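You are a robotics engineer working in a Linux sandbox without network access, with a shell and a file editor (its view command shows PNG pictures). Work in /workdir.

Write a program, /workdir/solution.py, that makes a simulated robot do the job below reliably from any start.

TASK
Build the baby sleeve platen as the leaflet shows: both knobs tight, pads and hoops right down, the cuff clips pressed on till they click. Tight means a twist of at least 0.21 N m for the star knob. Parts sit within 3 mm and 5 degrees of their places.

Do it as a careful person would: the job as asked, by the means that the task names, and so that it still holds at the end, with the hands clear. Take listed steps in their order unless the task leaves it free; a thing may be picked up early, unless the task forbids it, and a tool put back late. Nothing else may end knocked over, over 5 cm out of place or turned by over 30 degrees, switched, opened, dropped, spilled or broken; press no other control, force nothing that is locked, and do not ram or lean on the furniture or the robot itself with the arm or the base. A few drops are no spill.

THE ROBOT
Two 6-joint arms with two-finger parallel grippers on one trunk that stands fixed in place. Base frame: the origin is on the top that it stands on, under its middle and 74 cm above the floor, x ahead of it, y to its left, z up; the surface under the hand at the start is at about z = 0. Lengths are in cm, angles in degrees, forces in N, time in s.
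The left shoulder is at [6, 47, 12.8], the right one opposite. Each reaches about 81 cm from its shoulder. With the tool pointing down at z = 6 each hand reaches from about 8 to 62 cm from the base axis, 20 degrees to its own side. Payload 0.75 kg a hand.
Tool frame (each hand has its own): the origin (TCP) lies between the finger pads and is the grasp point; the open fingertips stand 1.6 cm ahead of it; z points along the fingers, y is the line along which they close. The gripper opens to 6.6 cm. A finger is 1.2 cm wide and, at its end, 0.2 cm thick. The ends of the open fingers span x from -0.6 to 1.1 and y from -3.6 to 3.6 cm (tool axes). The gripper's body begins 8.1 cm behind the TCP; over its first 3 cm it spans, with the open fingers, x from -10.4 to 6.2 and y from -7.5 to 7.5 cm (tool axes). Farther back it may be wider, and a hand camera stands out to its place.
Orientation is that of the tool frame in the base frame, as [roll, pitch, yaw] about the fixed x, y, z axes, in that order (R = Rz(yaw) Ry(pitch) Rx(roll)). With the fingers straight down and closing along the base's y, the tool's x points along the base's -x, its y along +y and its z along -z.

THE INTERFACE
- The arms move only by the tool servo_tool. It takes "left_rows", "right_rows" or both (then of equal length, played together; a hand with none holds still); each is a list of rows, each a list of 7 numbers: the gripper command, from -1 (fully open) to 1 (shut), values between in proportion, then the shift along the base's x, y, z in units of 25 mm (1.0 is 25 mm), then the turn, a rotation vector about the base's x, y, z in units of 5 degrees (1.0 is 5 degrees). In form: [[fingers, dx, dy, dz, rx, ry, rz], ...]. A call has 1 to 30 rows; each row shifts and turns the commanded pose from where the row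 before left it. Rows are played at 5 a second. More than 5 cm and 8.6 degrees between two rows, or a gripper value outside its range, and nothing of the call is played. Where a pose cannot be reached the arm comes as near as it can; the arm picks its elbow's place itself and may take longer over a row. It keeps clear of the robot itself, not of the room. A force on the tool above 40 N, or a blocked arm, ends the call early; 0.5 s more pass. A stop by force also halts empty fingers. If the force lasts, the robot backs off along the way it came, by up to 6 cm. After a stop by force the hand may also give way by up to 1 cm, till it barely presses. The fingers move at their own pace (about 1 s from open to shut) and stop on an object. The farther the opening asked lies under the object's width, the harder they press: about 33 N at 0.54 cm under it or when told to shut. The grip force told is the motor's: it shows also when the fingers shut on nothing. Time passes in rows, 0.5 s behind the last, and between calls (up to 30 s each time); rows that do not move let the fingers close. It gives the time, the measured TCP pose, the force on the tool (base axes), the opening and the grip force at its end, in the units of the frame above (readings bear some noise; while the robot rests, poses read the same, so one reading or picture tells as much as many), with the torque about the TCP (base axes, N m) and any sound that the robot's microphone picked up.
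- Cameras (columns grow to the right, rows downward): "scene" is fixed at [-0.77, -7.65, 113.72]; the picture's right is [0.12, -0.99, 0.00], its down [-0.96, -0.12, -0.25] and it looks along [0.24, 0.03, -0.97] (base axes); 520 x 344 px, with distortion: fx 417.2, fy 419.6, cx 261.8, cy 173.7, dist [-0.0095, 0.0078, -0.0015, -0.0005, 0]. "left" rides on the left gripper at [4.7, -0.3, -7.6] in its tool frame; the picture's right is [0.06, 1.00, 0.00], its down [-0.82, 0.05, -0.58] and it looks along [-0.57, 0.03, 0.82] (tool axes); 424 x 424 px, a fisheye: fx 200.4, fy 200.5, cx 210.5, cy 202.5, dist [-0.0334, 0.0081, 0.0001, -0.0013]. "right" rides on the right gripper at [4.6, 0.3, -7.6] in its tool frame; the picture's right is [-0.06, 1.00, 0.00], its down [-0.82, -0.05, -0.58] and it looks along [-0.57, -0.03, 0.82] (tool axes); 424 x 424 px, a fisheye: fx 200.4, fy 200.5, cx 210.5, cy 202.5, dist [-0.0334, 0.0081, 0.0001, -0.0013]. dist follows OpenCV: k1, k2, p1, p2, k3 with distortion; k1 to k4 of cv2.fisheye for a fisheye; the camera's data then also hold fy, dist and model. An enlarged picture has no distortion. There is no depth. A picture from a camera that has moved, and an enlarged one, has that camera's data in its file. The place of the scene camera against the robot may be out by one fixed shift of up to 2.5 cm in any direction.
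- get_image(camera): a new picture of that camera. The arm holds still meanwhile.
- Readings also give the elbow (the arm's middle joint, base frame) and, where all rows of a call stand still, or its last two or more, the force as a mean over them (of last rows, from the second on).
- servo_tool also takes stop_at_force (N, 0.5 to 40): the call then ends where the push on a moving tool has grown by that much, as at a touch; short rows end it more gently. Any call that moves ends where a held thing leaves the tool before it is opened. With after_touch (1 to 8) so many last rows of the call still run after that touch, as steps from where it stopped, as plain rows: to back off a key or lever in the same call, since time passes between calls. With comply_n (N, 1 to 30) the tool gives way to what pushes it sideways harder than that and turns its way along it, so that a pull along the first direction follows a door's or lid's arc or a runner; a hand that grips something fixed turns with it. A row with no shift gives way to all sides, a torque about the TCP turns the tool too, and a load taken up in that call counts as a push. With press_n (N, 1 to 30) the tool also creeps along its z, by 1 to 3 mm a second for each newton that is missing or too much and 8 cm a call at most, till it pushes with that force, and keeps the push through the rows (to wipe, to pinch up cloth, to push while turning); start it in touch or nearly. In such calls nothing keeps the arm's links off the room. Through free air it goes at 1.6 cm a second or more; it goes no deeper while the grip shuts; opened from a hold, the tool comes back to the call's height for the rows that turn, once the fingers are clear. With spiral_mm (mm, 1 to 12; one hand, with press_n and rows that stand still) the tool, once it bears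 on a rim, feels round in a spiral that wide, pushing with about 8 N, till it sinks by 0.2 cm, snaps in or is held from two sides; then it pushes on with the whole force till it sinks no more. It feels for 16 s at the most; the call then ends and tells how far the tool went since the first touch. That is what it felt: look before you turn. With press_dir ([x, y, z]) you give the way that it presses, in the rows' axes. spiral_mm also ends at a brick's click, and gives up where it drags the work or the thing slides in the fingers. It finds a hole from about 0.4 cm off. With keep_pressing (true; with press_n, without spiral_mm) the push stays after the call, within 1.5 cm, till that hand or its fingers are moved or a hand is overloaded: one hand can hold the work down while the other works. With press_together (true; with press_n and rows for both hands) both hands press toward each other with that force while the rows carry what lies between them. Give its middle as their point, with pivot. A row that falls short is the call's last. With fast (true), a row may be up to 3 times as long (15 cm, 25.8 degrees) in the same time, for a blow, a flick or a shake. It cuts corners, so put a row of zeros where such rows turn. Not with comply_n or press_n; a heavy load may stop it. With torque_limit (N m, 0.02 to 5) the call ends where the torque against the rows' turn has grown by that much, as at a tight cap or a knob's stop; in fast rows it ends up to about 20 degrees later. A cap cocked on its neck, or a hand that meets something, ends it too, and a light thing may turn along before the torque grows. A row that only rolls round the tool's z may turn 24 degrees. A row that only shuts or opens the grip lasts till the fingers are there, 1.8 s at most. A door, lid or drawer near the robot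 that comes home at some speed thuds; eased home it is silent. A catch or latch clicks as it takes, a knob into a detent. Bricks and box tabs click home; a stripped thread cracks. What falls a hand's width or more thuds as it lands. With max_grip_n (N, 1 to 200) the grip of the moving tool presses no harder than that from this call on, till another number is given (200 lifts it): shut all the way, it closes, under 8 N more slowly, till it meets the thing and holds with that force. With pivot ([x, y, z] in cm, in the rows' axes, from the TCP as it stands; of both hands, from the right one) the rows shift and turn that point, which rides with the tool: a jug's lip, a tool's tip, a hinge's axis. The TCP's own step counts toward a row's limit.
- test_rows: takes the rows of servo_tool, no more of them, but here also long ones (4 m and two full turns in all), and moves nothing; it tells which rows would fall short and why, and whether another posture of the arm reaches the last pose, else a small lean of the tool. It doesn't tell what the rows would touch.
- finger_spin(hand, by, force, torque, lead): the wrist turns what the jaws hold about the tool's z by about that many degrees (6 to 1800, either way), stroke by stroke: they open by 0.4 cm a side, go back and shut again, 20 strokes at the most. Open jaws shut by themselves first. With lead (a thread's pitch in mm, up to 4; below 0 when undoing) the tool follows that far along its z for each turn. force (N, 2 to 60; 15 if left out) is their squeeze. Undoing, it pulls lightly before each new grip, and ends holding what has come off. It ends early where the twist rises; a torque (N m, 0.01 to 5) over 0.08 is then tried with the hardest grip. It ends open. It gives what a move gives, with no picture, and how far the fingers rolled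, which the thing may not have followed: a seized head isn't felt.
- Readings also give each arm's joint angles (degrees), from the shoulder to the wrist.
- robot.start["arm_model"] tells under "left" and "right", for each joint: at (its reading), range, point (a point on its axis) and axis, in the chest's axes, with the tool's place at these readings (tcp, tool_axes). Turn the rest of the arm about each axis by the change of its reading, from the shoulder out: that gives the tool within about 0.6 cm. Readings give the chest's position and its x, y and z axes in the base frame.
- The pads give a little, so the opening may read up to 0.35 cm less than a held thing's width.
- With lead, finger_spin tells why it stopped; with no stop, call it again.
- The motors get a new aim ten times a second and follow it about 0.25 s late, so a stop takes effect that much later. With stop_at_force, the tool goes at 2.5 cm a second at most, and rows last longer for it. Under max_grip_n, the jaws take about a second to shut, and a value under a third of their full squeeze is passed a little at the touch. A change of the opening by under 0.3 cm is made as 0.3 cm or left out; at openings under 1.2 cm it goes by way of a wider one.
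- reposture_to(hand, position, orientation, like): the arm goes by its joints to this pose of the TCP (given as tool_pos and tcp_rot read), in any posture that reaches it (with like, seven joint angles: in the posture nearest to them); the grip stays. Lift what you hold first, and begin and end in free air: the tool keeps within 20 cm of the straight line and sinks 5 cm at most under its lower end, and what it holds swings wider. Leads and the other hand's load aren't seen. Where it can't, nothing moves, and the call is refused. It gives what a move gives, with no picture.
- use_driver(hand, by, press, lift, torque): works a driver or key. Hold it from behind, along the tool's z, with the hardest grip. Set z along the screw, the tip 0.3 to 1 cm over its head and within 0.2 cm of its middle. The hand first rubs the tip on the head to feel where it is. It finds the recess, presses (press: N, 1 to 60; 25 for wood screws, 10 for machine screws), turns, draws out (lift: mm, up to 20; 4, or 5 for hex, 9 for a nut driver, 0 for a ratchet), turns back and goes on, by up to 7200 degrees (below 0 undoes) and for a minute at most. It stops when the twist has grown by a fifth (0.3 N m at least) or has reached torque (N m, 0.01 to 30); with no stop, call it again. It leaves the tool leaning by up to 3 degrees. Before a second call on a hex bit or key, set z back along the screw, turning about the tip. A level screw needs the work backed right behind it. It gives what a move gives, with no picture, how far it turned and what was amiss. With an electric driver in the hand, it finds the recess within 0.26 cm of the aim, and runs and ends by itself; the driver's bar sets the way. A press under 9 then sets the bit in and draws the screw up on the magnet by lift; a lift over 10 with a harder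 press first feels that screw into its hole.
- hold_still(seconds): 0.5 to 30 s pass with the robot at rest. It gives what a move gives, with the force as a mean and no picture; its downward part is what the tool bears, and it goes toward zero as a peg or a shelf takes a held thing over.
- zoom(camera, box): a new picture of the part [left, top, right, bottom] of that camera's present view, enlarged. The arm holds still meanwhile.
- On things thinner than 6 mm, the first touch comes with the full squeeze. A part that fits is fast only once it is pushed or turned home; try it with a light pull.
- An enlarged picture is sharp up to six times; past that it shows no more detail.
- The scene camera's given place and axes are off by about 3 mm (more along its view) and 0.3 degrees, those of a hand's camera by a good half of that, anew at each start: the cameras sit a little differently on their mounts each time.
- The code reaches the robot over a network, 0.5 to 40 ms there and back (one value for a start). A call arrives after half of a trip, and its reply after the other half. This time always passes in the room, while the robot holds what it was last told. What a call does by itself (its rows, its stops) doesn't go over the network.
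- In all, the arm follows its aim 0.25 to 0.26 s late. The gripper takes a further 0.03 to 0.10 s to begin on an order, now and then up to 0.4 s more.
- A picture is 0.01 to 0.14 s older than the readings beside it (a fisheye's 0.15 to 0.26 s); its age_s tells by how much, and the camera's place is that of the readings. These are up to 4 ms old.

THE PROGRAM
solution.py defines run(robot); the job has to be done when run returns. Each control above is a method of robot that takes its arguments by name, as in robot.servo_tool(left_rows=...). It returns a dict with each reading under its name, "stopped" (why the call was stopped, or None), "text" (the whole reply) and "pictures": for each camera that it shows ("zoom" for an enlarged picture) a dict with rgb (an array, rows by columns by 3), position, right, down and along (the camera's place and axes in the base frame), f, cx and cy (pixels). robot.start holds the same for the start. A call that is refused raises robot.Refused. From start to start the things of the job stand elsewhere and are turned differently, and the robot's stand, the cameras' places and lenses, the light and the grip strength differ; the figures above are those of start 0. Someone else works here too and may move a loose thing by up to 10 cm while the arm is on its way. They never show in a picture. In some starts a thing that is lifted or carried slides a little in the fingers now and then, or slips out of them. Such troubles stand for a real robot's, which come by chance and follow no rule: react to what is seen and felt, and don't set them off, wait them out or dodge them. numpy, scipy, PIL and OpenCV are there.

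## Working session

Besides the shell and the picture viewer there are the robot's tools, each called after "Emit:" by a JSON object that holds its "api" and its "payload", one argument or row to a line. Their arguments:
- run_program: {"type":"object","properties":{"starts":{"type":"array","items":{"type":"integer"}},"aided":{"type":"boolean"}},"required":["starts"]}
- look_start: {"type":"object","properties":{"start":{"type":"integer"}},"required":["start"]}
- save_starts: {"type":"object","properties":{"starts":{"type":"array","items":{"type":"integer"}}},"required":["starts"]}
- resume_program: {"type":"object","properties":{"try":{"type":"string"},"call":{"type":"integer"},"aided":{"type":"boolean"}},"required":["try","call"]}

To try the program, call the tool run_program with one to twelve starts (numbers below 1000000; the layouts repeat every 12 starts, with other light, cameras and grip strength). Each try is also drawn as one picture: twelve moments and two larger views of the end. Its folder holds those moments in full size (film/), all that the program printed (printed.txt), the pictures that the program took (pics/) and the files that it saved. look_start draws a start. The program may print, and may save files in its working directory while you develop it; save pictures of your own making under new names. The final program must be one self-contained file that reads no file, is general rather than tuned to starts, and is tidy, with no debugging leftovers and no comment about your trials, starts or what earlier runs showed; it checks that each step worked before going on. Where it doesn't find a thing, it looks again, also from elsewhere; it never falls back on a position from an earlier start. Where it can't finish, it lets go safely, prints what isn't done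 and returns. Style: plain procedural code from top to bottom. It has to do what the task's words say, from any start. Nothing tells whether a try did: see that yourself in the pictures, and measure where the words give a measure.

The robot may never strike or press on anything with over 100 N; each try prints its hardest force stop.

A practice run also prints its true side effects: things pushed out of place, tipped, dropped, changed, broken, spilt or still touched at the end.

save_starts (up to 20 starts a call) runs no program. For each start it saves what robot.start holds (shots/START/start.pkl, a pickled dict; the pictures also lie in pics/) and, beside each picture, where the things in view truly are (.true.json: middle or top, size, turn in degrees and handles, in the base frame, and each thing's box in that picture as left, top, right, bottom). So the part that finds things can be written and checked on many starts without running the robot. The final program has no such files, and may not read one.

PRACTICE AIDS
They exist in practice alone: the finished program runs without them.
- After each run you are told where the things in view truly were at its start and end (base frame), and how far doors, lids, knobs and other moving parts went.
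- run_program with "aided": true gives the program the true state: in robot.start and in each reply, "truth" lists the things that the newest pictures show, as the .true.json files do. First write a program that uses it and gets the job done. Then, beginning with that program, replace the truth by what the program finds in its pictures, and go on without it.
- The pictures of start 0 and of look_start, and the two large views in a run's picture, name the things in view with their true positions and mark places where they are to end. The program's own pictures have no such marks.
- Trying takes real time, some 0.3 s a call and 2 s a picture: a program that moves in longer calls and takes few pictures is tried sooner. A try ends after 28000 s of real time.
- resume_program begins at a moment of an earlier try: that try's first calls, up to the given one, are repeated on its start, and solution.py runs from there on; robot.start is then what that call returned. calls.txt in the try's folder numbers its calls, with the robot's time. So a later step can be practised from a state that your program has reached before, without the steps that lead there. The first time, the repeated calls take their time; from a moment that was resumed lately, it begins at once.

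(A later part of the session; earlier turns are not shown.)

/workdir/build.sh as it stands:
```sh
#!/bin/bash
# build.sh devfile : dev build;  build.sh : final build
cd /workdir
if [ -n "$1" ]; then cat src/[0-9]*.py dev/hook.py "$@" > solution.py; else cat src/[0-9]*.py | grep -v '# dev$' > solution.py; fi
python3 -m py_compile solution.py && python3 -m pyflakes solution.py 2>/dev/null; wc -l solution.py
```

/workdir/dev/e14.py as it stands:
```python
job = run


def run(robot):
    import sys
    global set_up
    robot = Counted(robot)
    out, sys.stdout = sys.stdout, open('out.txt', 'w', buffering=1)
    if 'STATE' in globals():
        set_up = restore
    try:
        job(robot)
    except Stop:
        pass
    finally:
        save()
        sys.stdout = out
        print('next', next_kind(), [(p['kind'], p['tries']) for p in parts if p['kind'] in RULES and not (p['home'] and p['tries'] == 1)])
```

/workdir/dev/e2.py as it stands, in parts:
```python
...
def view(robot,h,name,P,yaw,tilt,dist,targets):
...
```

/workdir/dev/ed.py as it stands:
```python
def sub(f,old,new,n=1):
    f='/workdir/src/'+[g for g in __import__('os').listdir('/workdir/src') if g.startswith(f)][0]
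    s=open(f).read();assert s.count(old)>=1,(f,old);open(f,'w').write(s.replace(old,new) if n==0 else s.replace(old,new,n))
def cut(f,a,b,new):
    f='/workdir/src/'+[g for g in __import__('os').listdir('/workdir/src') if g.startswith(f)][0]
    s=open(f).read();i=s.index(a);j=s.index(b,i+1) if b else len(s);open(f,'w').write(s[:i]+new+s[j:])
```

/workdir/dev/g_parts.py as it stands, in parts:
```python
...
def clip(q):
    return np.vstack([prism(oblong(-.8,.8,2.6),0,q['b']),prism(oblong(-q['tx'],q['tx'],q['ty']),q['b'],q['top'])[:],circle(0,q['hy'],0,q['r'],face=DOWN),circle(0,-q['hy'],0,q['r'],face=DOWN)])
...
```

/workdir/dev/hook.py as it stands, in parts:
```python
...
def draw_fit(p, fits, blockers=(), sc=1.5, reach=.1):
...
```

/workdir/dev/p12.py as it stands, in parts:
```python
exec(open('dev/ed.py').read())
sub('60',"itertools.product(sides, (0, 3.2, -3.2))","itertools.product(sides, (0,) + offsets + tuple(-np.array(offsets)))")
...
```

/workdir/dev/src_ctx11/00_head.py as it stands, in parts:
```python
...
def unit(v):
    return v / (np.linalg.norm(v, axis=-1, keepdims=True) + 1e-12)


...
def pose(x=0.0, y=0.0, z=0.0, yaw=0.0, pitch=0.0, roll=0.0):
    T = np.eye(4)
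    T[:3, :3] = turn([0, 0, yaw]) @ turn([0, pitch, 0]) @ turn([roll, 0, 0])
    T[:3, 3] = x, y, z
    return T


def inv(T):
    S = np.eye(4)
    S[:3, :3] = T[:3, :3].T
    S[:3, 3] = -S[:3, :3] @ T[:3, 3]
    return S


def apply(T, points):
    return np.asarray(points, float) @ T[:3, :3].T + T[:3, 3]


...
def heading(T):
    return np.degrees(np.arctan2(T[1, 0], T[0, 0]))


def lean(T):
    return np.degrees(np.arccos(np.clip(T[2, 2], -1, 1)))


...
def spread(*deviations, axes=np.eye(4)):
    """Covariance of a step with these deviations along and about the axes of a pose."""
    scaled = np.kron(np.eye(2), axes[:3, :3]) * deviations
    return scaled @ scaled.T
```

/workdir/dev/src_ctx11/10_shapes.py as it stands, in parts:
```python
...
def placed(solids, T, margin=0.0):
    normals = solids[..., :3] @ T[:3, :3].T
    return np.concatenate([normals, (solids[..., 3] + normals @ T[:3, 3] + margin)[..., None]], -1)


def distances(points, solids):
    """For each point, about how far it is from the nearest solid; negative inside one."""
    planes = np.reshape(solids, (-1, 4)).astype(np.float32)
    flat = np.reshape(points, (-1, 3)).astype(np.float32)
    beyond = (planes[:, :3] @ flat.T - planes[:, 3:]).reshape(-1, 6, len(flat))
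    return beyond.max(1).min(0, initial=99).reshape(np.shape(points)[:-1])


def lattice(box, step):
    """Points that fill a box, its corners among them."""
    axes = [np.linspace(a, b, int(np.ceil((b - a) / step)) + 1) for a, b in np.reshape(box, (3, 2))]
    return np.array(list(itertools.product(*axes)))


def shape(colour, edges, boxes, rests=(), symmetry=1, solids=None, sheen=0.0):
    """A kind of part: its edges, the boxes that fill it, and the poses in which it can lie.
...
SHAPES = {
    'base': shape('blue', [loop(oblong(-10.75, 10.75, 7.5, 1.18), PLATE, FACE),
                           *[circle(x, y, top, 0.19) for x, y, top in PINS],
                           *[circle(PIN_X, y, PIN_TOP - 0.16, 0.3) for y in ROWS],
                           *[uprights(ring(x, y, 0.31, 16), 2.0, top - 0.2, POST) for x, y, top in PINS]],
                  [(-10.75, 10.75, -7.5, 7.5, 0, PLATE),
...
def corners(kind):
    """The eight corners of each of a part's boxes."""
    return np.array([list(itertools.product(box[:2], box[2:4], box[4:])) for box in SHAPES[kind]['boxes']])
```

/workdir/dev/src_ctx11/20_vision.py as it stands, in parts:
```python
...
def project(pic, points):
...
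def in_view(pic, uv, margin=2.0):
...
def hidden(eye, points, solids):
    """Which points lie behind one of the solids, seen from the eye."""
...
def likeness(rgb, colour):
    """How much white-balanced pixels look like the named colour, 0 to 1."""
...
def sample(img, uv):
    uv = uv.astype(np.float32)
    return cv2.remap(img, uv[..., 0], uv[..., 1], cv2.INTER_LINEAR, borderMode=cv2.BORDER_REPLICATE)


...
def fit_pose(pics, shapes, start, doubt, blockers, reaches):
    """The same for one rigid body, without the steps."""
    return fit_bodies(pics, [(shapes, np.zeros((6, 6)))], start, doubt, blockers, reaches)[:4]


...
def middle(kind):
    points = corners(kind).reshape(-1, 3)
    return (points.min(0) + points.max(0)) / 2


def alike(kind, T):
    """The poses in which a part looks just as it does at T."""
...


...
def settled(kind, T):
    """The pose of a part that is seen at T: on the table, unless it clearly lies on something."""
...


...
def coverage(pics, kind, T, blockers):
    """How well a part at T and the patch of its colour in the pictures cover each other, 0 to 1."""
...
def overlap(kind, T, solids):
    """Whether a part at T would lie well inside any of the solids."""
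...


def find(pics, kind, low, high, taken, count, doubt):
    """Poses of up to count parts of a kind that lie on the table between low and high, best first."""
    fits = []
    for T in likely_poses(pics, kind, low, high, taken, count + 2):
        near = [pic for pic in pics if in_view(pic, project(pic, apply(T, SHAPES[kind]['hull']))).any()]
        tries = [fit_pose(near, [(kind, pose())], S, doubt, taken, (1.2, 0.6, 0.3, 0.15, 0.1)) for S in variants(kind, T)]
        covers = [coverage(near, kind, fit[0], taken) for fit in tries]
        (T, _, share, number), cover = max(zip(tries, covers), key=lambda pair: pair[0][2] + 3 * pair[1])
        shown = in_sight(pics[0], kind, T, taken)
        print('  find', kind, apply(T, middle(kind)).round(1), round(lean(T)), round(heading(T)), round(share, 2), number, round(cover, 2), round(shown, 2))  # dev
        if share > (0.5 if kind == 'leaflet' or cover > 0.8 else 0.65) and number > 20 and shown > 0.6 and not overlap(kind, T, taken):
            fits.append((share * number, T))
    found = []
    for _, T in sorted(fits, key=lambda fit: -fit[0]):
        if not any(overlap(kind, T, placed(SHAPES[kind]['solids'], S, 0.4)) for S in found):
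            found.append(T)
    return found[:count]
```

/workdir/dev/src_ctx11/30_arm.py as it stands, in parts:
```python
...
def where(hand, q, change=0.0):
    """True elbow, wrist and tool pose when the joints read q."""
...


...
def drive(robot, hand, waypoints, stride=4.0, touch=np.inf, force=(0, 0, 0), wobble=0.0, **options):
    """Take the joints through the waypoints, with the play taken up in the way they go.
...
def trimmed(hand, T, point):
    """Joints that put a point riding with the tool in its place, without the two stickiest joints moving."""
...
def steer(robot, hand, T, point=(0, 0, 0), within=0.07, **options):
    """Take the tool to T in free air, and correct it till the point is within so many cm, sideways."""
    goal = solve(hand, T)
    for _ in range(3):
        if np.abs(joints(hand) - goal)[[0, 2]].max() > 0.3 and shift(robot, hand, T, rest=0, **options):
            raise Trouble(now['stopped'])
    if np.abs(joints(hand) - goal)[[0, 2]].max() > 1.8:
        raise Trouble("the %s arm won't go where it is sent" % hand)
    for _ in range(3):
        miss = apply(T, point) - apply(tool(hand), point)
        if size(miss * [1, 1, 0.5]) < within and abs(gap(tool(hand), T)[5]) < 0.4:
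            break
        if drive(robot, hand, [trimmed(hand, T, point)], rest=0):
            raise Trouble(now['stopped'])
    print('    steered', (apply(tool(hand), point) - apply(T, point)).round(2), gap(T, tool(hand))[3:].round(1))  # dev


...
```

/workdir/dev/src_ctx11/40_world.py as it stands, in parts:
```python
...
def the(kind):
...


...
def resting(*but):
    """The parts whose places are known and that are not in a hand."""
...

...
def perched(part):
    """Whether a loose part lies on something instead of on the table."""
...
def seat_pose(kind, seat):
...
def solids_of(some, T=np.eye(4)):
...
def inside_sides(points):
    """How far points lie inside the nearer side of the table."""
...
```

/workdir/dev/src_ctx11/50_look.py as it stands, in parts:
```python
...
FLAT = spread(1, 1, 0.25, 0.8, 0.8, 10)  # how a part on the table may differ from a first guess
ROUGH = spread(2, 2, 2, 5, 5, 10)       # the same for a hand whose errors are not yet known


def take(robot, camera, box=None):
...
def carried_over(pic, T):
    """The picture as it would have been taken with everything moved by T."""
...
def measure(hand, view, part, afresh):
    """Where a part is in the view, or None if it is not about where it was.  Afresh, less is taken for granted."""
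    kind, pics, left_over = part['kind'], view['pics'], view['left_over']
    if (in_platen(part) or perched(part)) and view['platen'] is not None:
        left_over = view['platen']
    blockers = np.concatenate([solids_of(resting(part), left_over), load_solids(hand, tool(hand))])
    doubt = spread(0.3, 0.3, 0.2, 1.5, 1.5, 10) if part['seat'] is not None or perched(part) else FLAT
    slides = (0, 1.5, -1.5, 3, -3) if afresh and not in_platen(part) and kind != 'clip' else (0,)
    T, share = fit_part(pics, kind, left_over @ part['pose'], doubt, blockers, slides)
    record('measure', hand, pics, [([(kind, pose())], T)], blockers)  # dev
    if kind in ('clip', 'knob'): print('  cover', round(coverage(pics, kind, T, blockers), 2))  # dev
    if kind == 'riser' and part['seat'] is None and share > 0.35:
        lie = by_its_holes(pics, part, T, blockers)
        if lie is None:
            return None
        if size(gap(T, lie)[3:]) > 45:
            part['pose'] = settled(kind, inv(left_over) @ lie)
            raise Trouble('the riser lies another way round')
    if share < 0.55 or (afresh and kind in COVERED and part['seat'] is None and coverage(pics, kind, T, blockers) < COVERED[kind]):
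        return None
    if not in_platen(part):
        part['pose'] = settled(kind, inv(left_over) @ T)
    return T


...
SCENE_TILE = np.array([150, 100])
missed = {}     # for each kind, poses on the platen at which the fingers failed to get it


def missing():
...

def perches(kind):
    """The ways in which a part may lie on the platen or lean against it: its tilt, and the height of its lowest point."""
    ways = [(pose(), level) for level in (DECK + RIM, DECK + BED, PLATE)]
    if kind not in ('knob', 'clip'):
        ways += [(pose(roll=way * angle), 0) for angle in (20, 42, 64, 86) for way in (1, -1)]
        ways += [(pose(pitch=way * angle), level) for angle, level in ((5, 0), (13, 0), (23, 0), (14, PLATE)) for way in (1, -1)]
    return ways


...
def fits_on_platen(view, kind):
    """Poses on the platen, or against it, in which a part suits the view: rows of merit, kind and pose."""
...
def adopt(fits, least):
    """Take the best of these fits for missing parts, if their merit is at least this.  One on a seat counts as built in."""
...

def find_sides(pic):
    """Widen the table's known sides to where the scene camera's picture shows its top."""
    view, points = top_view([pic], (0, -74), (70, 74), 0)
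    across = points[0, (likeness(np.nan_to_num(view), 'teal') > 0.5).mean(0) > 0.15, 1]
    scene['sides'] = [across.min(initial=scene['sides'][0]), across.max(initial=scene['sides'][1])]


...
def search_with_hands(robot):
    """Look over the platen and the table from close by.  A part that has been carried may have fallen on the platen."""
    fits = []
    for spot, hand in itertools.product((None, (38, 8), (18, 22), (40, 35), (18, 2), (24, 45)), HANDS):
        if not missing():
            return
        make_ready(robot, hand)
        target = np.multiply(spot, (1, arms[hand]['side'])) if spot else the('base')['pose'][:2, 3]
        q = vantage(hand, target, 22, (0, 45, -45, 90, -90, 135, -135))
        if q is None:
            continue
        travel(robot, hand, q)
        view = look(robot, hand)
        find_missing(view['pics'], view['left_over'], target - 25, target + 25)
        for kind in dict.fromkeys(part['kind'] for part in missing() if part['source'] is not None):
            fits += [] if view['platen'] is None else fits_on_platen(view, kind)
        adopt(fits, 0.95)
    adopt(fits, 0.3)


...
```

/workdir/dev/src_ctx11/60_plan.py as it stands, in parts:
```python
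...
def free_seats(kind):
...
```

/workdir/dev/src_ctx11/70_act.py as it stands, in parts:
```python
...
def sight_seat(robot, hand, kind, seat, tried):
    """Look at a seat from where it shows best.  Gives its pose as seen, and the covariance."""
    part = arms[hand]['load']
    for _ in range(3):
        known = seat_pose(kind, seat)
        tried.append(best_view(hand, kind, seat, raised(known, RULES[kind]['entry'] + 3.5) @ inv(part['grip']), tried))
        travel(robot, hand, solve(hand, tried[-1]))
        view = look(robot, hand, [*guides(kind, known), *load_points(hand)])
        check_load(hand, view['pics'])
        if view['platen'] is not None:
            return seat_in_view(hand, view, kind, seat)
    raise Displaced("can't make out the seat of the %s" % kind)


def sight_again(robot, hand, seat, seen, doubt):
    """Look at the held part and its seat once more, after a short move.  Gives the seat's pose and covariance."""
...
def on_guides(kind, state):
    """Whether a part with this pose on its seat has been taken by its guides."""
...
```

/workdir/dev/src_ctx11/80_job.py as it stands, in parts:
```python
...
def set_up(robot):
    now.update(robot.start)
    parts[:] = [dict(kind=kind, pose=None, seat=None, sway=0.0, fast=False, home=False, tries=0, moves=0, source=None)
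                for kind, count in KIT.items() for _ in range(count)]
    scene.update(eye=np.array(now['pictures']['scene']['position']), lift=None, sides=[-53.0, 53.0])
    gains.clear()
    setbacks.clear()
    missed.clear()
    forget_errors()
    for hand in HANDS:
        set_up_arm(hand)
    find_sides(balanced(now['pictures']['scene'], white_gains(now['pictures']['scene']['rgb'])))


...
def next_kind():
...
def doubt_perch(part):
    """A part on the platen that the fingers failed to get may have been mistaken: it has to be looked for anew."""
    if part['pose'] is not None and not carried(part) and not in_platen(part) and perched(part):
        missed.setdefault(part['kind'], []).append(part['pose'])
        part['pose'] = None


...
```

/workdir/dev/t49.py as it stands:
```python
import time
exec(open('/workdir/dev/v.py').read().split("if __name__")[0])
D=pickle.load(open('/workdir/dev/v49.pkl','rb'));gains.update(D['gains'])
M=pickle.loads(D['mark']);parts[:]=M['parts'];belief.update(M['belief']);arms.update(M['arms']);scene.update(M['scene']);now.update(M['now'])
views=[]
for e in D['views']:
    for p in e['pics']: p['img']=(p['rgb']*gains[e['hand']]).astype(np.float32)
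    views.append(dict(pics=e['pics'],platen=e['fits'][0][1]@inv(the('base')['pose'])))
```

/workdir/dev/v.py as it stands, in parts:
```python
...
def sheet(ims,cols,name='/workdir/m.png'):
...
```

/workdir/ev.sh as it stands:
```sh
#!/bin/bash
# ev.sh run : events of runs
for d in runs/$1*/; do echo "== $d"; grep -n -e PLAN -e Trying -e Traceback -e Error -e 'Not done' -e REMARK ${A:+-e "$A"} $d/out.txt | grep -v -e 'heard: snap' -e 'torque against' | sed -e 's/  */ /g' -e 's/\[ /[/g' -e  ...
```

View /workdir/m.png

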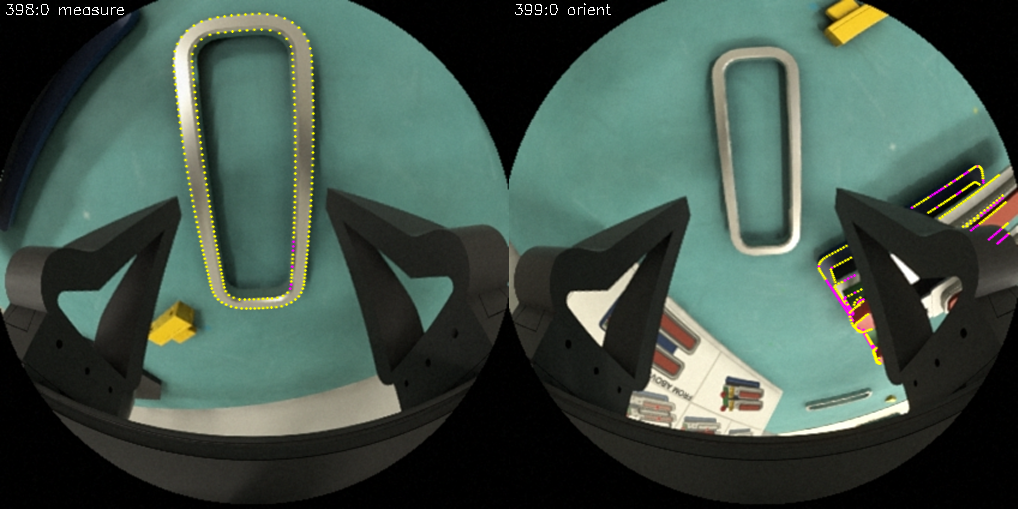

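```bash
cd /workdir; python3 - <<'E'
exec(open('dev/ed.py').read())
sub('30',"if drive(robot, hand, [trimmed(hand, T, point)], rest=0):","if drive(robot, hand, [trimmed(hand, T, point)], rest=0, **options):")
E
grep -c astray runs/*/out.txt | grep -v ':0'; ls -la runs/*/log.pkl | awk '{print $5/1e6, $9}' | tail -30; df -h /workdir | tail -1
```

```text
runs/049_start48/out.txt:188
72.4707 runs/041_start5/log.pkl
80.7419 runs/042_start5/log.pkl
17.6115 runs/043_start15/log.pkl
279.678 runs/043_start17/log.pkl
175.815 runs/043_start20/log.pkl
270.604 runs/043_start21/log.pkl
54.322 runs/043_start22/log.pkl
295.346 runs/043_start35/log.pkl
281.037 runs/045_start27/log.pkl
267.337 runs/045_start32/log.pkl
329.299 runs/045_start33/log.pkl
334.181 runs/045_start34/log.pkl
292.749 runs/045_start47/log.pkl
18.9674 runs/046_start47/log.pkl
193.743 runs/047_start36/log.pkl
278.394 runs/047_start37/log.pkl
289.318 runs/047_start39/log.pkl
333.818 runs/047_start44/log.pkl
279.073 runs/047_start46/log.pkl
277.38 runs/047_start59/log.pkl
306.43 runs/048_start48/log.pkl
287.456 runs/048_start49/log.pkl
274.129 runs/048_start50/log.pkl
279.294 runs/048_start51/log.pkl
274.44 runs/048_start53/log.pkl
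189.462 runs/049_start48/log.pkl
276.218 runs/050_start60/log.pkl
281.493 runs/050_start64/log.pkl
299.027 runs/050_start66/log.pkl
295.735 runs/050_start67/log.pkl
/dev/vda        252G   16G   67G  19% /
```

```bash
cd /workdir; cat > dev/vox.py <<'E'
CELL = 0.5


def evidence(pics, kind, grid):
    """For each point of a grid, how much the pictures speak for (up to 1) or against (down to -1) a part's being there.

    Its colour says nothing where a known thing of that colour lies behind the point."""
    colour, known = SHAPES[kind]['colour'], solids_of(resting())
    twins = placed(solids_of([part for part in resting() if SHAPES[part['kind']]['colour'] == colour]), pose(), 0.4)
    points = grid.reshape(-1, 3)
    total, count = np.zeros(len(points)), np.ones(len(points))
    for pic in pics:
        eye, coloured = pic['position'], cv2.dilate(likeness(pic['img'], colour), np.ones((3, 3)))
        shown = np.nonzero(in_view(pic, project(pic, points)) & ((points - eye) @ pic['along'] > 3))[0]
        for index in np.array_split(shown, len(shown) // 5000 + 1):
            index = index[~hidden(eye, points[index], np.concatenate([pic['robot'], known]))]
            if len(index):
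                novel = ~hidden(eye, points[index] + 12 * unit(points[index] - eye), twins)
                total[index] += sample(coloured, project(pic, points[index])[None])[0] * (1 + novel) - 1
                count[index] += 1
    inside = np.concatenate([distances(chunk, known) < -0.2 for chunk in np.array_split(points, 40)])
    return np.where(inside, -1, total / count).reshape(grid.shape[:-1]).astype(np.float32)


def tilts(kind):
    """The ways in which a part may be tilted when it lies on something or leans against it."""
    if kind in ('knob', 'clip'):
        return SHAPES[kind]['rests']
    return ([pose(roll=angle) for angle in range(-90, 91, 15)]
            + [pose(pitch=way * angle, roll=roll) for angle in (7, 14, 21, 28) for way in (1, -1) for roll in (-20, 0, 20)])


def astray_poses(pics, kind, count):
    """The poses on and round the platen that suit a part's colour best, each with its merit."""
    x, y, _ = apply(the('base')['pose'], (-3, 0, 0))
    grid = np.stack(np.meshgrid(np.arange(x - 28, x + 28, CELL), np.arange(y - 28, y + 28, CELL), np.arange(0, 11, CELL), indexing='ij'), -1)
    t=time.time()
    cells, found = evidence(pics, kind, grid), []
    print('evidence',time.time()-t)
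    body = np.vstack([lattice(np.reshape(box, (3, 2)) @ [[0.8, 0.2], [0.2, 0.8]], 1.5) for box in SHAPES[kind]['boxes']])
    print(len(body))
    for tilt, yaw in itertools.product(tilts(kind), range(0, 360 // SHAPES[kind]['symmetry'], 5)):
        T = pose(yaw=yaw) @ tilt
        T[:3, 3] -= apply(T, corners(kind).reshape(-1, 3)).min(0)
        offsets = np.round(apply(T, body) / CELL).astype(int)
        a, b, c = cells.shape - offsets.max(0)
        if c > 0:
            merit = sum(cells[i:i + a, j:j + b, k:k + c] for i, j, k in offsets) / len(offsets)
            found.append((merit.max(), pose(*grid[np.unravel_index(merit.argmax(), merit.shape)]) @ T))
    print('search',time.time()-t)
    return sorted(found, key=lambda pair: -pair[0])[:count]
E
cat > dev/j49c.py <<'E'
exec(open('/workdir/dev/t49.py').read())
exec(open('/workdir/dev/vox.py').read())
pics=[carried_over(p,inv(v['platen'])) for v in views for p in v['pics']]
print([(p['kind'],p['pose'] is None) for p in parts])
taken=solids_of(resting())
F=astray_poses(pics,'hoop',12)
for m,T in F: print(round(m,2),apply(T,middle('hoop')).round(1),round(heading(T)),round(lean(T)),T[:3,2].round(2))
pickle.dump(F,open('/workdir/dev/F.pkl','wb'))
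S=F[0][1];ims=[]
for p in pics:
    im=draw_fit(p,[([('hoop',pose())],S)],taken,3,.15)
    c=project(p,apply(S,middle('hoop')))*3
    im=cv2.copyMakeBorder(im,300,300,300,300,0)
    x,y=np.clip(c,0,1270).astype(int)+300
    ims.append(im[y-190:y+190,x-190:x+190])
sheet(ims[:8],4)
E
timeout 550 python3 dev/j49c.py
```

```text
[('base', False), ('leaflet', False), ('bed', False), ('bed', False), ('hoop', True), ('hoop', False), ('riser', False), ('riser', False), ('bar', False), ('pad', False), ('pad', False), ('knob', False), ('knob', False), ('clip', False), ('clip', False)]
evidence 27.198052167892456
80
search 33.536343574523926
0.64 [ 2.7 14.2 10.2] 90 0 [0. 0. 1.]
0.64 [ 2.6 13.2  9. ] 90 30 [-0.5   0.    0.87]
0.58 [ 2.7 14.2  9.4] 90 15 [-0.26  0.    0.97]
0.57 [ 2.3 13.2  8.5] 90 45 [-0.71  0.    0.71]
0.57 [ 36.5 -16.4   2.8] 25 60 [ 0.37 -0.78  0.5 ]
0.55 [ 3.3 14.8 10.2] 85 0 [0. 0. 1.]
0.54 [ 36.7 -15.9   3.3] 20 60 [ 0.3  -0.81  0.5 ]
0.53 [ 3.3 14.3 10.2] 95 0 [0. 0. 1.]
0.51 [ 3.8 14.9 10.2] 80 0 [0. 0. 1.]
0.49 [ 2.7 14.2  9.2] 90 7 [0.   0.12 0.99]
0.49 [ 4.4 16.4 10.2] 75 0 [0. 0. 1.]
0.49 [ 3.2 12.8  9. ] 85 30 [-0.5   0.04  0.87]
```

View /workdir/m.png

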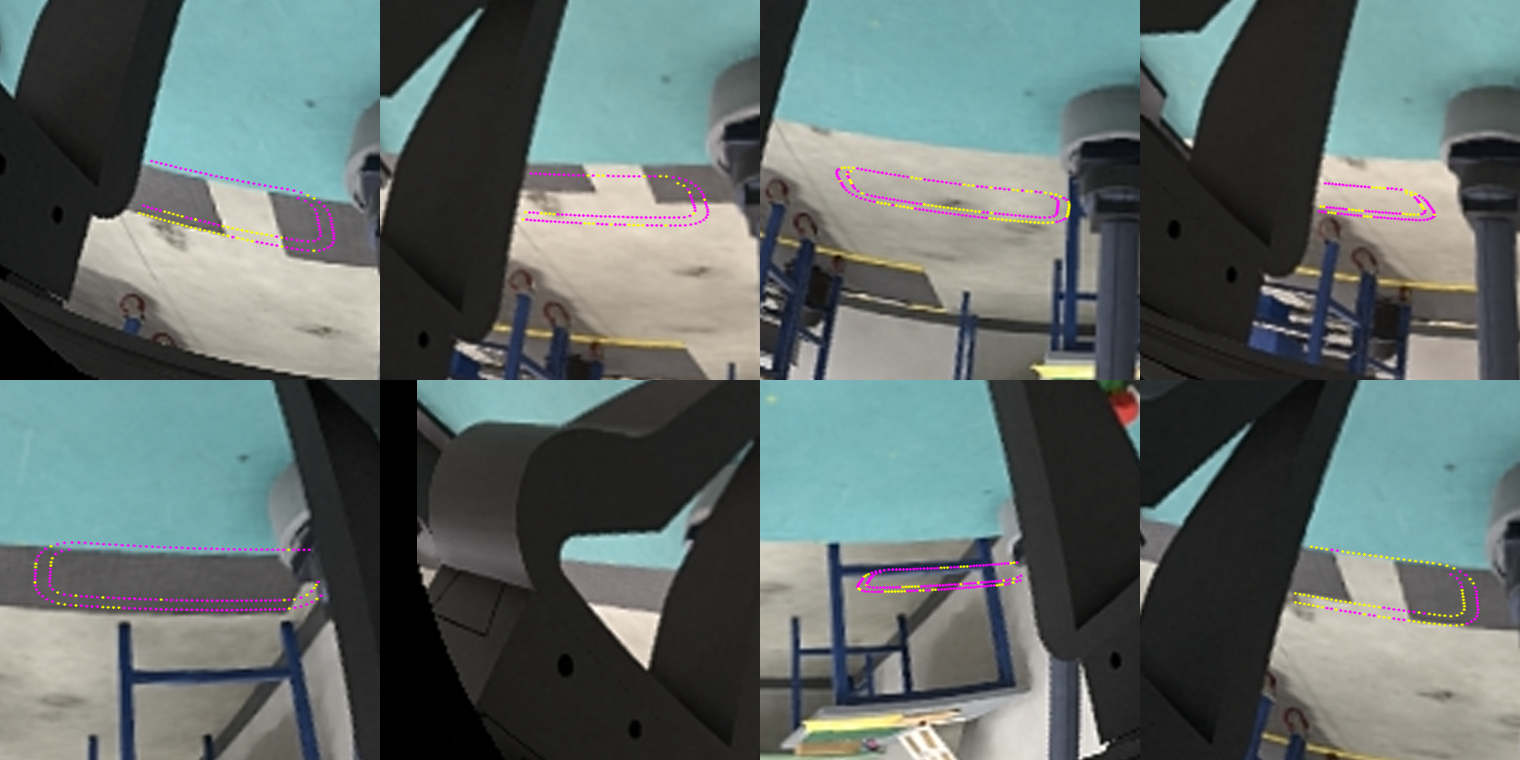

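```bash
cd /workdir; cat > dev/vox.py <<'E'
CELL = 0.5


def evidence(pics, kind, points):
    """For each point, how much the pictures speak for (up to 1) or against (down to -1) a part's being there.

    Its colour says nothing where the floor, or a known thing of that colour, lies behind the point."""
    colour, known = SHAPES[kind]['colour'], solids_of(resting())
    twins = placed(solids_of([part for part in resting() if SHAPES[part['kind']]['colour'] == colour]), pose(), 0.4)
    total, count = np.zeros(len(points)), np.ones(len(points))
    chunks = np.array_split(np.arange(len(points)), len(points) // 2000)
    for pic in pics:
        eye, coloured = pic['position'], cv2.dilate(likeness(pic['img'], colour), np.ones((3, 3)))
        for index in chunks:
            index = index[in_view(pic, project(pic, points[index])) & ((points[index] - eye) @ pic['along'] > 3)]
            index = index[~hidden(eye, points[index], np.concatenate([pic['robot'], known]))]
            if len(index):
                ground = eye + (points[index] - eye) * eye[2] / (eye[2] - points[index, 2:])
                novel = ~hidden(eye, ground, twins) & (inside_sides(ground) > 0) & (np.abs(ground[:, 0] - 31) < 31)
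                total[index] += sample(coloured, project(pic, points[index])[None])[0] * (1 + novel) - 1
                count[index] += 1
    return np.where(np.concatenate([distances(points[index], known) for index in chunks]) < -0.2, -1, total / count)


def tilts(kind):
    """The ways in which a part may be tilted when it lies on something or leans against it."""
    if kind in ('knob', 'clip'):
        return SHAPES[kind]['rests']
    return ([pose(roll=angle) for angle in range(-90, 91, 15)]
            + [pose(pitch=way * angle, roll=roll) for angle in (7, 14, 21, 28) for way in (1, -1) for roll in (-20, 0, 20)])


def astray_poses(pics, kind, count):
    """The poses on and round the platen that suit a part's colour best, each with its merit."""
    base, margin, found = the('base')['pose'], 3 + np.abs(SHAPES[kind]['boxes']).max() * 1.4, []
    axes = np.arange(-16 - margin, 11 + margin, CELL), np.arange(-8 - margin, 8 + margin, CELL), np.arange(0, 10, CELL)
    grid = np.stack(np.meshgrid(*axes, indexing='ij'), -1)
    t=time.time()
    cells = evidence(pics, kind, apply(base, grid.reshape(-1, 3))).reshape(grid.shape[:3]).astype(np.float32)
    print('evidence',time.time()-t)
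    body = np.vstack([lattice(box.reshape(3, 2) @ [[0.8, 0.2], [0.2, 0.8]], margin / 10) for box in SHAPES[kind]['boxes']])
    print(len(body))
    for tilt, yaw in itertools.product(tilts(kind), range(0, 360 // SHAPES[kind]['symmetry'], 5)):
        T = pose(yaw=yaw) @ tilt
        T[:3, 3] -= apply(T, SHAPES[kind]['hull']).min(0)
        offsets = np.round(apply(T, body) / CELL).astype(int)
        a, b, c = cells.shape - offsets.max(0)
        if c > 0:
            merit = sum(cells[i:i + a, j:j + b, k:k + c] for i, j, k in offsets) / len(offsets)
            found.append((merit.max(), base @ pose(*grid[np.unravel_index(merit.argmax(), merit.shape)]) @ T))
    print('search',time.time()-t)
    return sorted(found, key=lambda pair: -pair[0])[:count]
E
cat > dev/j49c.py <<'E'
exec(open('/workdir/dev/t49.py').read())
exec(open('/workdir/dev/vox.py').read())
pics=[carried_over(p,inv(v['platen'])) for v in views for p in v['pics']]
def go(kind,true):
    taken=solids_of(resting())
    F=astray_poses(pics,kind,8)
    print(kind,'true',apply(true,middle(kind)).round(1),round(heading(true)))
    for m,T in F:
        S,_,share,count=fit_pose(pics,[(kind,pose())],T,spread(.5,.5,.5,6,6,6),taken,(.9,.5,.25,.15))
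        print(round(m,2),apply(T,middle(kind)).round(1),round(heading(T)),round(lean(T)),'->',apply(S,middle(kind)).round(1),round(heading(S)),round(lean(S)),round(share,2),count,round(coverage(pics,kind,S,taken),2))
go('hoop',pose(36.6,-15.6,2.8,20))
for kind in ('pad','knob','bar'):
    p=the(kind);keep=p['pose'];p['pose']=None
    go(kind,keep);p['pose']=keep
E
timeout 550 python3 dev/j49c.py
```

```text
evidence 20.09052586555481
80
search 24.28761076927185
hoop true [ 36.6 -15.6   3.4] 20
0.59 [ 36.5 -16.3   2.8] -156 60 -> [ 36.  -16.2   3.1] -158 61 0.53 285 0.73
0.49 [ 36.3 -16.4   2.8] -161 60 -> [ 36.1 -16.4   2.7] -160 62 0.54 281 0.72
0.45 [ 36.7 -16.2   2.8] -151 60 -> [ 36.7 -16.1   2.4] -153 67 0.48 223 0.6
0.41 [ 36.4 -16.4   2.5] -156 45 -> [ 36.4 -15.9   2.6] -159 43 0.49 482 0.51
0.38 [ 39.3 -15.    3.3] -166 60 -> [ 39.  -14.9   3.3] -162 61 0.42 207 0.61
0.35 [ 36.8 -16.4   2.5] -161 45 -> [ 36.6 -15.9   2.6] -159 43 0.49 479 0.51
0.32 [ 39.7 -15.    2.8] -171 60 -> [ 39.5 -15.    3. ] -168 60 0.24 108 0.46
0.31 [ 36.7 -16.6   3. ] -156 75 -> [ 36.6 -16.7   2.8] -158 77 0.44 83 0.39
evidence 16.710004568099976
48
search 19.68839144706726
pad true [23.1 -7.3  5.6] -92
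0.87 [23.5 -5.4  6.4] 89 0 -> [23.3 -6.3  5.8] 89 4 0.7 549 0.82
0.87 [23.4 -5.4  6.3] 89 15 -> [23.3 -6.5  5.8] 89 4 0.72 564 0.84
0.87 [23.1 -5.9  6.9] 89 45 -> [23.1 -6.4  6.9] 89 48 0.38 271 0.84
0.87 [23.5 -6.3  6.9] 94 45 -> [23.3 -7.2  5.8] 89 5 0.89 687 0.9
0.87 [23.5 -6.4  6.6] 89 30 -> [23.2 -7.3  5.8] 89 4 0.93 718 0.9
0.87 [23.5 -6.8  6.9] -96 45 -> [23.2 -7.2  5.8] -91 4 0.93 714 0.9
0.87 [23.8 -6.9  7. ] 89 60 -> [24.7 -7.2  7.5] 89 55 0.27 188 0.65
0.87 [23.9 -6.8  6.6] 94 30 -> [23.2 -7.3  5.8] 89 4 0.93 717 0.9
evidence 8.549793243408203
45
search 8.65905475616455
knob true [23.5  8.7  6.5] 53
0.88 [23.7  8.3  7. ] 119 82 -> [23.4  8.7  6.9] -123 91 0.46 264 0.72
0.88 [23.7  8.5  7. ] 89 82 -> [23.7  8.8  7. ] 154 87 0.55 295 0.72
0.88 [23.6  8.4  7. ] 134 82 -> [23.4  8.7  6.8] -52 97 0.47 263 0.68
0.88 [23.9  8.6  6.8] 160 82 -> [23.6  8.8  7. ] 168 86 0.54 270 0.72
0.88 [23.8  8.6  6.8] 165 82 -> [23.6  8.9  6.9] 160 78 0.49 274 0.78
0.88 [23.6  8.4  7. ] 129 82 -> [23.4  8.6  6.8] -72 97 0.48 266 0.68
0.88 [23.6  8.3  7. ] 139 82 -> [23.4  8.8  6.9] -172 89 0.46 260 0.76
0.88 [23.5  8.7  6.8] -180 82 -> [23.5  9.   6.8] 158 69 0.62 356 0.83
evidence 14.528244495391846
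48
search 17.174174785614014
bar true [28.   8.6  4.9] 179
0.73 [28.   8.4  4.8] 179 15 -> [28.   8.6  4.9] 179 1 0.62 358 0.51
0.72 [28.   8.4  4.8] 179 15 -> [28.   8.6  4.9] 179 1 0.62 361 0.51
0.71 [28.   8.3  5. ] 179 0 -> [28.   8.6  4.9] 179 1 0.62 358 0.51
0.7 [26.9  8.4  5.1] 179 21 -> [27.1  8.6  4.9] 179 1 0.56 337 0.49
0.7 [27.4  8.5  4.8] -176 15 -> [28.   8.6  4.9] 179 1 0.62 355 0.51
0.69 [27.5  8.3  5.3] 179 7 -> [28.   8.6  4.9] 179 1 0.62 358 0.51
0.68 [27.9  8.5  4.8] 174 15 -> [28.   8.6  4.9] 179 1 0.61 357 0.51
0.68 [28.   8.4  5. ] 179 30 -> [28.1  8.6  4.9] 180 2 0.61 351 0.5
```

```bash
cd /workdir; python3 - <<'E'
exec(open('dev/ed.py').read())
cut('50','def perches(kind):','def find_sides(pic):','''def evidence(pics, kind, points):
    """For each point, how much the pictures speak for (up to 1) or against (down to -1) a part's being there.

    Its colour says nothing where the floor, or a known thing of that colour, lies behind the point."""
    colour, known = SHAPES[kind]['colour'], solids_of(resting())
    twins = placed(solids_of([part for part in resting() if SHAPES[part['kind']]['colour'] == colour]), pose(), 0.4)
    total, count = np.zeros(len(points)), np.ones(len(points))
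    chunks = np.array_split(np.arange(len(points)), len(points) // 2000)
    for pic in pics:
        eye, coloured = pic['position'], cv2.dilate(likeness(pic['img'], colour), np.ones((3, 3)))
        for index in chunks:
            index = index[in_view(pic, project(pic, points[index])) & ((points[index] - eye) @ pic['along'] > 3)]
            index = index[~hidden(eye, points[index], np.concatenate([pic['robot'], known]))]
            if len(index):
                ground = eye + (points[index] - eye) * eye[2] / (eye[2] - points[index, 2:])
                telling = ~hidden(eye, ground, twins) & (inside_sides(ground) > 0) & (np.abs(ground[:, 0] - 31) < 31)
                total[index] += sample(coloured, project(pic, points[index])[None])[0] * (1 + telling) - 1
                count[index] += 1
    return np.where(np.concatenate([distances(points[index], known) for index in chunks]) < -0.2, -1, total / count)


def attitudes(kind):
    """The ways in which a part may be turned when it lies on something or leans against it, in groups that look alike."""
    if kind in ('knob', 'clip'):
        return [[pose(yaw=yaw) @ rest] for rest in SHAPES[kind]['rests']
                for yaw in range(0, 360 // SHAPES[kind]['symmetry'] if abs(rest[2, 2]) > 0.9 else 360, 24)]
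    tilts = [pose(roll=angle) for angle in range(-90, 91, 15)]
    tilts += [pose(pitch=way * angle, roll=side) for angle in (7, 14, 21, 28) for way in (1, -1) for side in (-20, 0, 20)]
    return [[pose(yaw=first + yaw) @ tilt for yaw in range(0, 180, 5)]
            for tilt in tilts for first in range(0, 360 // SHAPES[kind]['symmetry'], 180)]


def astray_poses(pics, kind):
    """Poses on and round the platen that suit a part's colour, each with its mean evidence."""
    shape, base = SHAPES[kind], the('base')['pose']
    margin = 3 + 1.4 * np.abs(shape['boxes']).max()
    axes = np.arange(-16 - margin, 11 + margin, CELL), np.arange(-8 - margin, 8 + margin, CELL), np.arange(0, 10, CELL)
    grid = np.stack(np.meshgrid(*axes, indexing='ij'), -1)
    cells = evidence(pics, kind, apply(base, grid.reshape(-1, 3))).reshape(grid.shape[:3]).astype(np.float32)
    body = np.vstack([lattice(box.reshape(3, 2) @ [[0.8, 0.2], [0.2, 0.8]], margin / 10) for box in shape['boxes']])

    def best_place(T):
        T = pose(*-apply(T, shape['hull']).min(0)) @ T
        offsets = np.round(apply(T, body) / CELL).astype(int).clip(max=np.array(cells.shape) - 1)
        a, b, c = cells.shape - offsets.max(0)
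        means = sum(cells[i:i + a, j:j + b, k:k + c] for i, j, k in offsets) / len(offsets)
        return means.max(), base @ pose(*grid[np.unravel_index(means.argmax(), means.shape)]) @ T
    places = [max(map(best_place, group), key=lambda place: place[0]) for group in attitudes(kind)]
    least = max(0.05, 0.6 * max(mean for mean, _ in places))
    return [place for place in places if place[0] > least]


def find_astray(pics, part):
    """Look for a part on the platen or against it, in pictures from several sides.  If it is on a seat, it counts as built in."""
    kind, taken, fits = part['kind'], solids_of(resting()), []
    for mean, guess in astray_poses(pics, kind):
        T, _, share, count = fit_pose(pics, [(kind, pose())], guess, ASTRAY, taken, (0.9, 0.5, 0.25, 0.15))
        if share > 0.4 and count > 40 and not overlap(kind, T, placed(taken, pose(), -0.3)):
            fits.append((mean + share + coverage(pics, kind, T, taken), T))
    print('  astray', kind, [(round(m, 2), apply(T, middle(kind)).round(1), round(heading(T)), round(lean(T))) for m, T in sorted(fits, key=lambda f: -f[0])[:4]])  # dev
    if fits:
        part['pose'] = settled(kind, max(fits, key=lambda fit: fit[0])[1])
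        for seat in (S for seat in free_seats(kind) if kind == next_kind() for S in alike(kind, seat)):
            if on_guides(kind, inv(seat_pose(kind, seat)) @ part['pose']):
                part.update(seat=seat, home=False, tries=0)


''')
sub('50',"missed = {}     # for each kind, poses on the platen at which the fingers failed to get it\n","CELL = 0.5      # of the grid on which a dropped part is looked for\n")
sub('50',"ROUGH = spread(2, 2, 2, 5, 5, 10)       # the same for a hand whose errors are not yet known\n","ROUGH = spread(2, 2, 2, 5, 5, 10)       # the same for a hand whose errors are not yet known\nASTRAY = spread(0.5, 0.5, 0.5, 6, 6, 6)  # and for a part that lies on something\n")
sub('50',"    doubt = spread(0.3, 0.3, 0.2, 1.5, 1.5, 10) if part['seat'] is not None or perched(part) else FLAT\n","    doubt = spread(0.3, 0.3, 0.2, 1.5, 1.5, 10) if part['seat'] is not None else ASTRAY if perched(part) else FLAT\n")
sub('50',"    fits = []\n    for spot, hand in","    pics = []\n    for spot, hand in")
sub('50','''        for kind in dict.fromkeys(part['kind'] for part in missing() if part['source'] is not None):
            fits += [] if view['platen'] is None else fits_on_platen(view, kind)
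        adopt(fits, 0.95)
    adopt(fits, 0.3)
''','''        if view['platen'] is not None:
            pics.append(carried_over(view['pics'][0], inv(view['platen'])))
    for part in missing():
        if part['source'] is not None and pics:
            find_astray(pics, part)
''')
sub('80',"    missed.clear()\n","")
sub('80',"        missed.setdefault(part['kind'], []).append(part['pose'])\n","")
E
cat > dev/j49c.py <<'E'
exec(open('/workdir/dev/t49.py').read())
pics=[carried_over(p,inv(v['platen'])) for v in views for p in v['pics']]
def go(p,true):
    t=time.time();kind=p['kind']
    print(kind,'true',apply(true,middle(kind)).round(1),round(heading(true)))
    find_astray(pics,p);print(time.time()-t)
go(the('hoop'),pose(36.6,-15.6,2.2,20))
for kind in ('pad','knob','bar'):
    p=the(kind);keep=p['pose'];p['pose']=None
    go(p,keep);p['pose']=keep
p=the('clip');p['pose']=None;go(p,pose())
E
timeout 550 python3 dev/j49c.py
```

```text
hoop true [ 36.6 -15.6   2.8] 20
  astray hoop [(np.float32(1.85), array([ 36. , -16.2,   3.1]), -158, 61), (np.float32(1.4), array([ 36.4, -15.9,   2.6]), -159, 43)]
  state [[-17.83, -6.55, -1.82], [1.81, -19.36, -1.42]] [-40.2 -58.4 102.3]
  state [[3.83, 6.55, -1.82], [12.19, 19.36, -1.42]] [-52.4  36.1 -58.8]
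  state [[-17.87, 2.55, -1.82], [1.72, -10.28, -1.42]] [-40.3 -58.3 102.1]
  state [[3.87, -2.55, -1.82], [12.28, 10.28, -1.42]] [-52.4  36.2 -59.1]
26.55474591255188
pad true [23.1 -7.3  5.6] -92
  astray pad [(np.float32(2.7), array([23.2, -7.3,  5.8]), 89, 4), (np.float32(2.7), array([23.2, -7.3,  5.8]), -91, 4), (np.float32(2.69), array([23.2, -7.3,  5.8]), 89, 4), (np.float32(2.69), array([23.2, -7.2,  5.8]), -91, 4)]
28.88413381576538
knob true [23.5  8.7  6.5] 53
  astray knob [(np.float32(2.64), array([23.6,  8.6,  6.5]), 124, 2), (np.float32(2.63), array([23.6,  8.6,  6.5]), 126, 1), (np.float32(2.35), array([23.6,  8.6,  6.5]), 84, 2), (np.float32(2.34), array([23.4,  9. ,  6.8]), 162, 70)]
29.10986638069153
bar true [28.   8.6  4.9] 179
  astray bar [(np.float32(1.85), array([28. ,  8.6,  4.9]), 179, 1), (np.float32(1.85), array([28. ,  8.6,  4.9]), 179, 1), (np.float32(1.83), array([28. ,  8.6,  4.9]), 179, 1), (np.float32(1.81), array([28. ,  8.6,  4.9]), 179, 1)]
31.263427019119263
clip true [0.  0.  1.4] 0
  astray clip []
10.593376874923706
```

```bash
cd /workdir; echo "PATIENCE = 4; STEPS = 9" > dev/opt4.py; ./build.sh dev/state.py dev/opt4.py dev/e14.py
```

```text
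2671 solution.py
```

Emit:
{"api": "resume_program", "payload": {
  "try": "048_start48",
  "call": 1473,
  "aided": true
}}

```text
start 48: the program ran to its end; ended at 2801 s after 398 calls; force stops 0; side effects: none; picture: runs/051_start48/film.png
truly, at the start (base frame, cm): platen base middle [20.5, -1.9, 3.2], turned 94.0 degrees; bed riser middle [28.1, 26.2, 1.5], turned -87.0 degrees; sleeve bed middle [18.5, 25.5, 0.8], turned -81.0 degrees; bed pad middle [44.2, 3.2, 0.5], turned -171.0 degrees; small hoop middle [44.4, 30.7, 0.7], turned 171.0 degrees; bed riser middle [1.6, -26.8, 1.5], turned -70.0 degrees; sleeve bed middle [23.1, -33.6, 0.8], turned -85.0 degrees; bed pad middle [34.9, -15.5, 0.5], turned -100.0 degrees; small hoop middle [38.7, -35.5, 0.7], turned 175.0 degrees; bridge bar middle [42.7, -18.2, 0.5], turned -180.0 degrees; cuff clip middle [34.6, 42.1, 0.8], turned -172.0 degrees; star knob middle [46.5, 46.5, 1.2], turned -146.0 degrees; cuff clip middle [38.8, -48.4, 0.8], turned -112.0 degrees; star knob middle [44.9, -48.5, 1.2], turned -3.0 degrees; folded teal shirt middle [36.2, 89.7, 6.5], turned -90.0 degrees
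truly, at the end (base frame, cm): platen base middle [28.7, -1.3, 3.2], turned 89.0 degrees; bed riser middle [33.2, -1.3, 2.5], turned 89.0 degrees; sleeve bed middle [33.1, -4.7, 4.8], turned 89.0 degrees; bed pad middle [24.0, -8.9, 5.7], turned 89.0 degrees; small hoop middle [24.0, -8.9, 5.1], turned 89.0 degrees; sleeve bed middle [24.1, -4.5, 4.8], turned 89.0 degrees; bed pad middle [33.0, -9.2, 5.7], turned -91.0 degrees; small hoop middle [33.0, -9.1, 5.1], turned 88.0 degrees; bridge bar middle [28.9, 7.0, 4.9], turned -91.0 degrees; cuff clip middle [33.3, 3.2, 5.8], turned 89.0 degrees; star knob middle [24.5, 7.0, 6.5], turned -73.0 degrees; cuff clip middle [24.3, 3.4, 5.8], turned -92.0 degrees; star knob middle [33.5, 6.8, 6.5], turned -1.0 degrees
next None [('bar', 2), ('knob', 2)]
```

```bash
cd /workdir; W=150 ./ev.sh 051; grep -n -e astray -e 'TRUE' -e 'measure hoop' -e 'load hoop' -e 'closed in' -e width runs/051*/out.txt | cut -c1-220 | head -60
```

```text
== runs/051_start48/
15:hoop R 0 t2184.2; 107:hoop L 9 t2285.1; 199:clip R 23 >[27. -48. 0.] 15.2 t 2380.3; 246:clip R 0 t2430.8; 339:clip L 29 >[27. 34.8 0.8] 25.1 t 2567.0; 387:clip L 23 >[27. 36. 0.] 14.3 t 2623.3; 435:clip L 0 t2665.4; 
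8:  load hoop [-0.01 -0.01 -0.05 -0.07  0.11  0.01] 0.97 464 
23:  measure hoop [-0.   -0.02  0.03  0.07 -0.17  0.14] 0.92 368 [0.92, 0.79, 0.75, 0.69, 0.68]
32:  measure hoop [-0.01 -0.01  0.02 -0.02 -0.08  0.04] 0.91 324 [0.91]
40:  measure hoop [-0.01 -0.    0.01  0.07 -0.08  0.02] 0.92 296 [0.92]
42:  closed in [ 0.06 -0.01  0.08  0.07 -0.15 -0.27]
43:  width 5.77 29.0
44:  load hoop [-0.01 -0.01 -0.01  0.17 -0.11 -0.43] 0.91 456 
54:  load hoop [-0.02 -0.01 -0.02  0.23  0.   -0.39] 0.98 473 
61:  load hoop [-0.01 -0.01 -0.01  0.22 -0.04 -0.38] 0.97 492 
69:  load hoop [-0.01  0.    0.53  0.99 -1.13 -0.18] 0.68 344 SLIPPED
99:  measure hoop [-0.01 -0.02  0.01  0.36 -0.21 -0.55] 0.78 902 [0.78]
103:   TRUE small hoop [44.7, 30.6, 0.7] 171.0 0 [0.0, 1.3]
104:   TRUE small hoop [33.0, -9.1, 5.1] 88.0 0 [4.4, 5.7]
116:  measure hoop [-0.04 -0.01  0.03 -0.34 -0.71  0.08] 0.89 349 [0.89, 0.74, 0.76, 0.7, 0.65]
124:  measure hoop [-0.01 -0.    0.01 -0.09 -0.11  0.  ] 0.97 341 [0.97]
132:  measure hoop [-0.   -0.    0.   -0.14 -0.01 -0.01] 0.99 312 [0.99]
134:  closed in [-0.02 -0.05 -0.08 -0.   -0.07 -0.11]
135:  width 5.75 28.4
136:  load hoop [ 0.   -0.   -0.03  0.15  0.34 -0.35] 0.98 471 
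146:  load hoop [-0.04  0.    0.3   0.44  0.1  -0.15] 0.95 454 SLIPPED
153:  load hoop [-0.   -0.    0.01  0.02 -0.04  0.03] 0.97 487 
161:  load hoop [ 0.09 -0.    0.04 -0.08 -0.72 -0.05] 0.7 338 
191:  measure hoop [ 0.01  0.04  0.    0.89 -0.05  0.35] 0.68 798 [0.68]
195:   TRUE small hoop [24.0, -8.9, 5.1] 89.0 0 [4.4, 5.7]
196:   TRUE small hoop [33.0, -9.1, 5.1] 88.0 0 [4.4, 5.7]
228:  closed in [ 0.03 -0.   -0.02 -0.42 -0.78 -0.31]
229:  width 5.15 29.2
276:  closed in [ 0.01  0.08 -0.05 -0.01 -0.69  0.24]
277:  width 2.49 29.1
335:   TRUE cuff clip [34.6, 42.1, 0.8] -172.0 90 [0.0, 1.6]
336:   TRUE cuff clip [24.3, 3.4, 5.8] -92.0 0 [4.4, 7.2]
368:  closed in [ 0.06 -0.17  0.18 -0.87 -0.35 -0.19]
369:  width 5.15 28.6
416:  closed in [ 0.15  0.04  0.08  0.46  0.82 -0.19]
417:  width 5.15 28.5
462:  closed in [-0.06 -0.03 -0.08 -0.02 -1.01 -0.34]
463:  width 2.49 29.1
522:   TRUE cuff clip [33.3, 3.2, 5.8] 89.0 0 [4.4, 7.2]
523:   TRUE cuff clip [24.3, 3.4, 5.8] -92.0 0 [4.4, 7.2]
```

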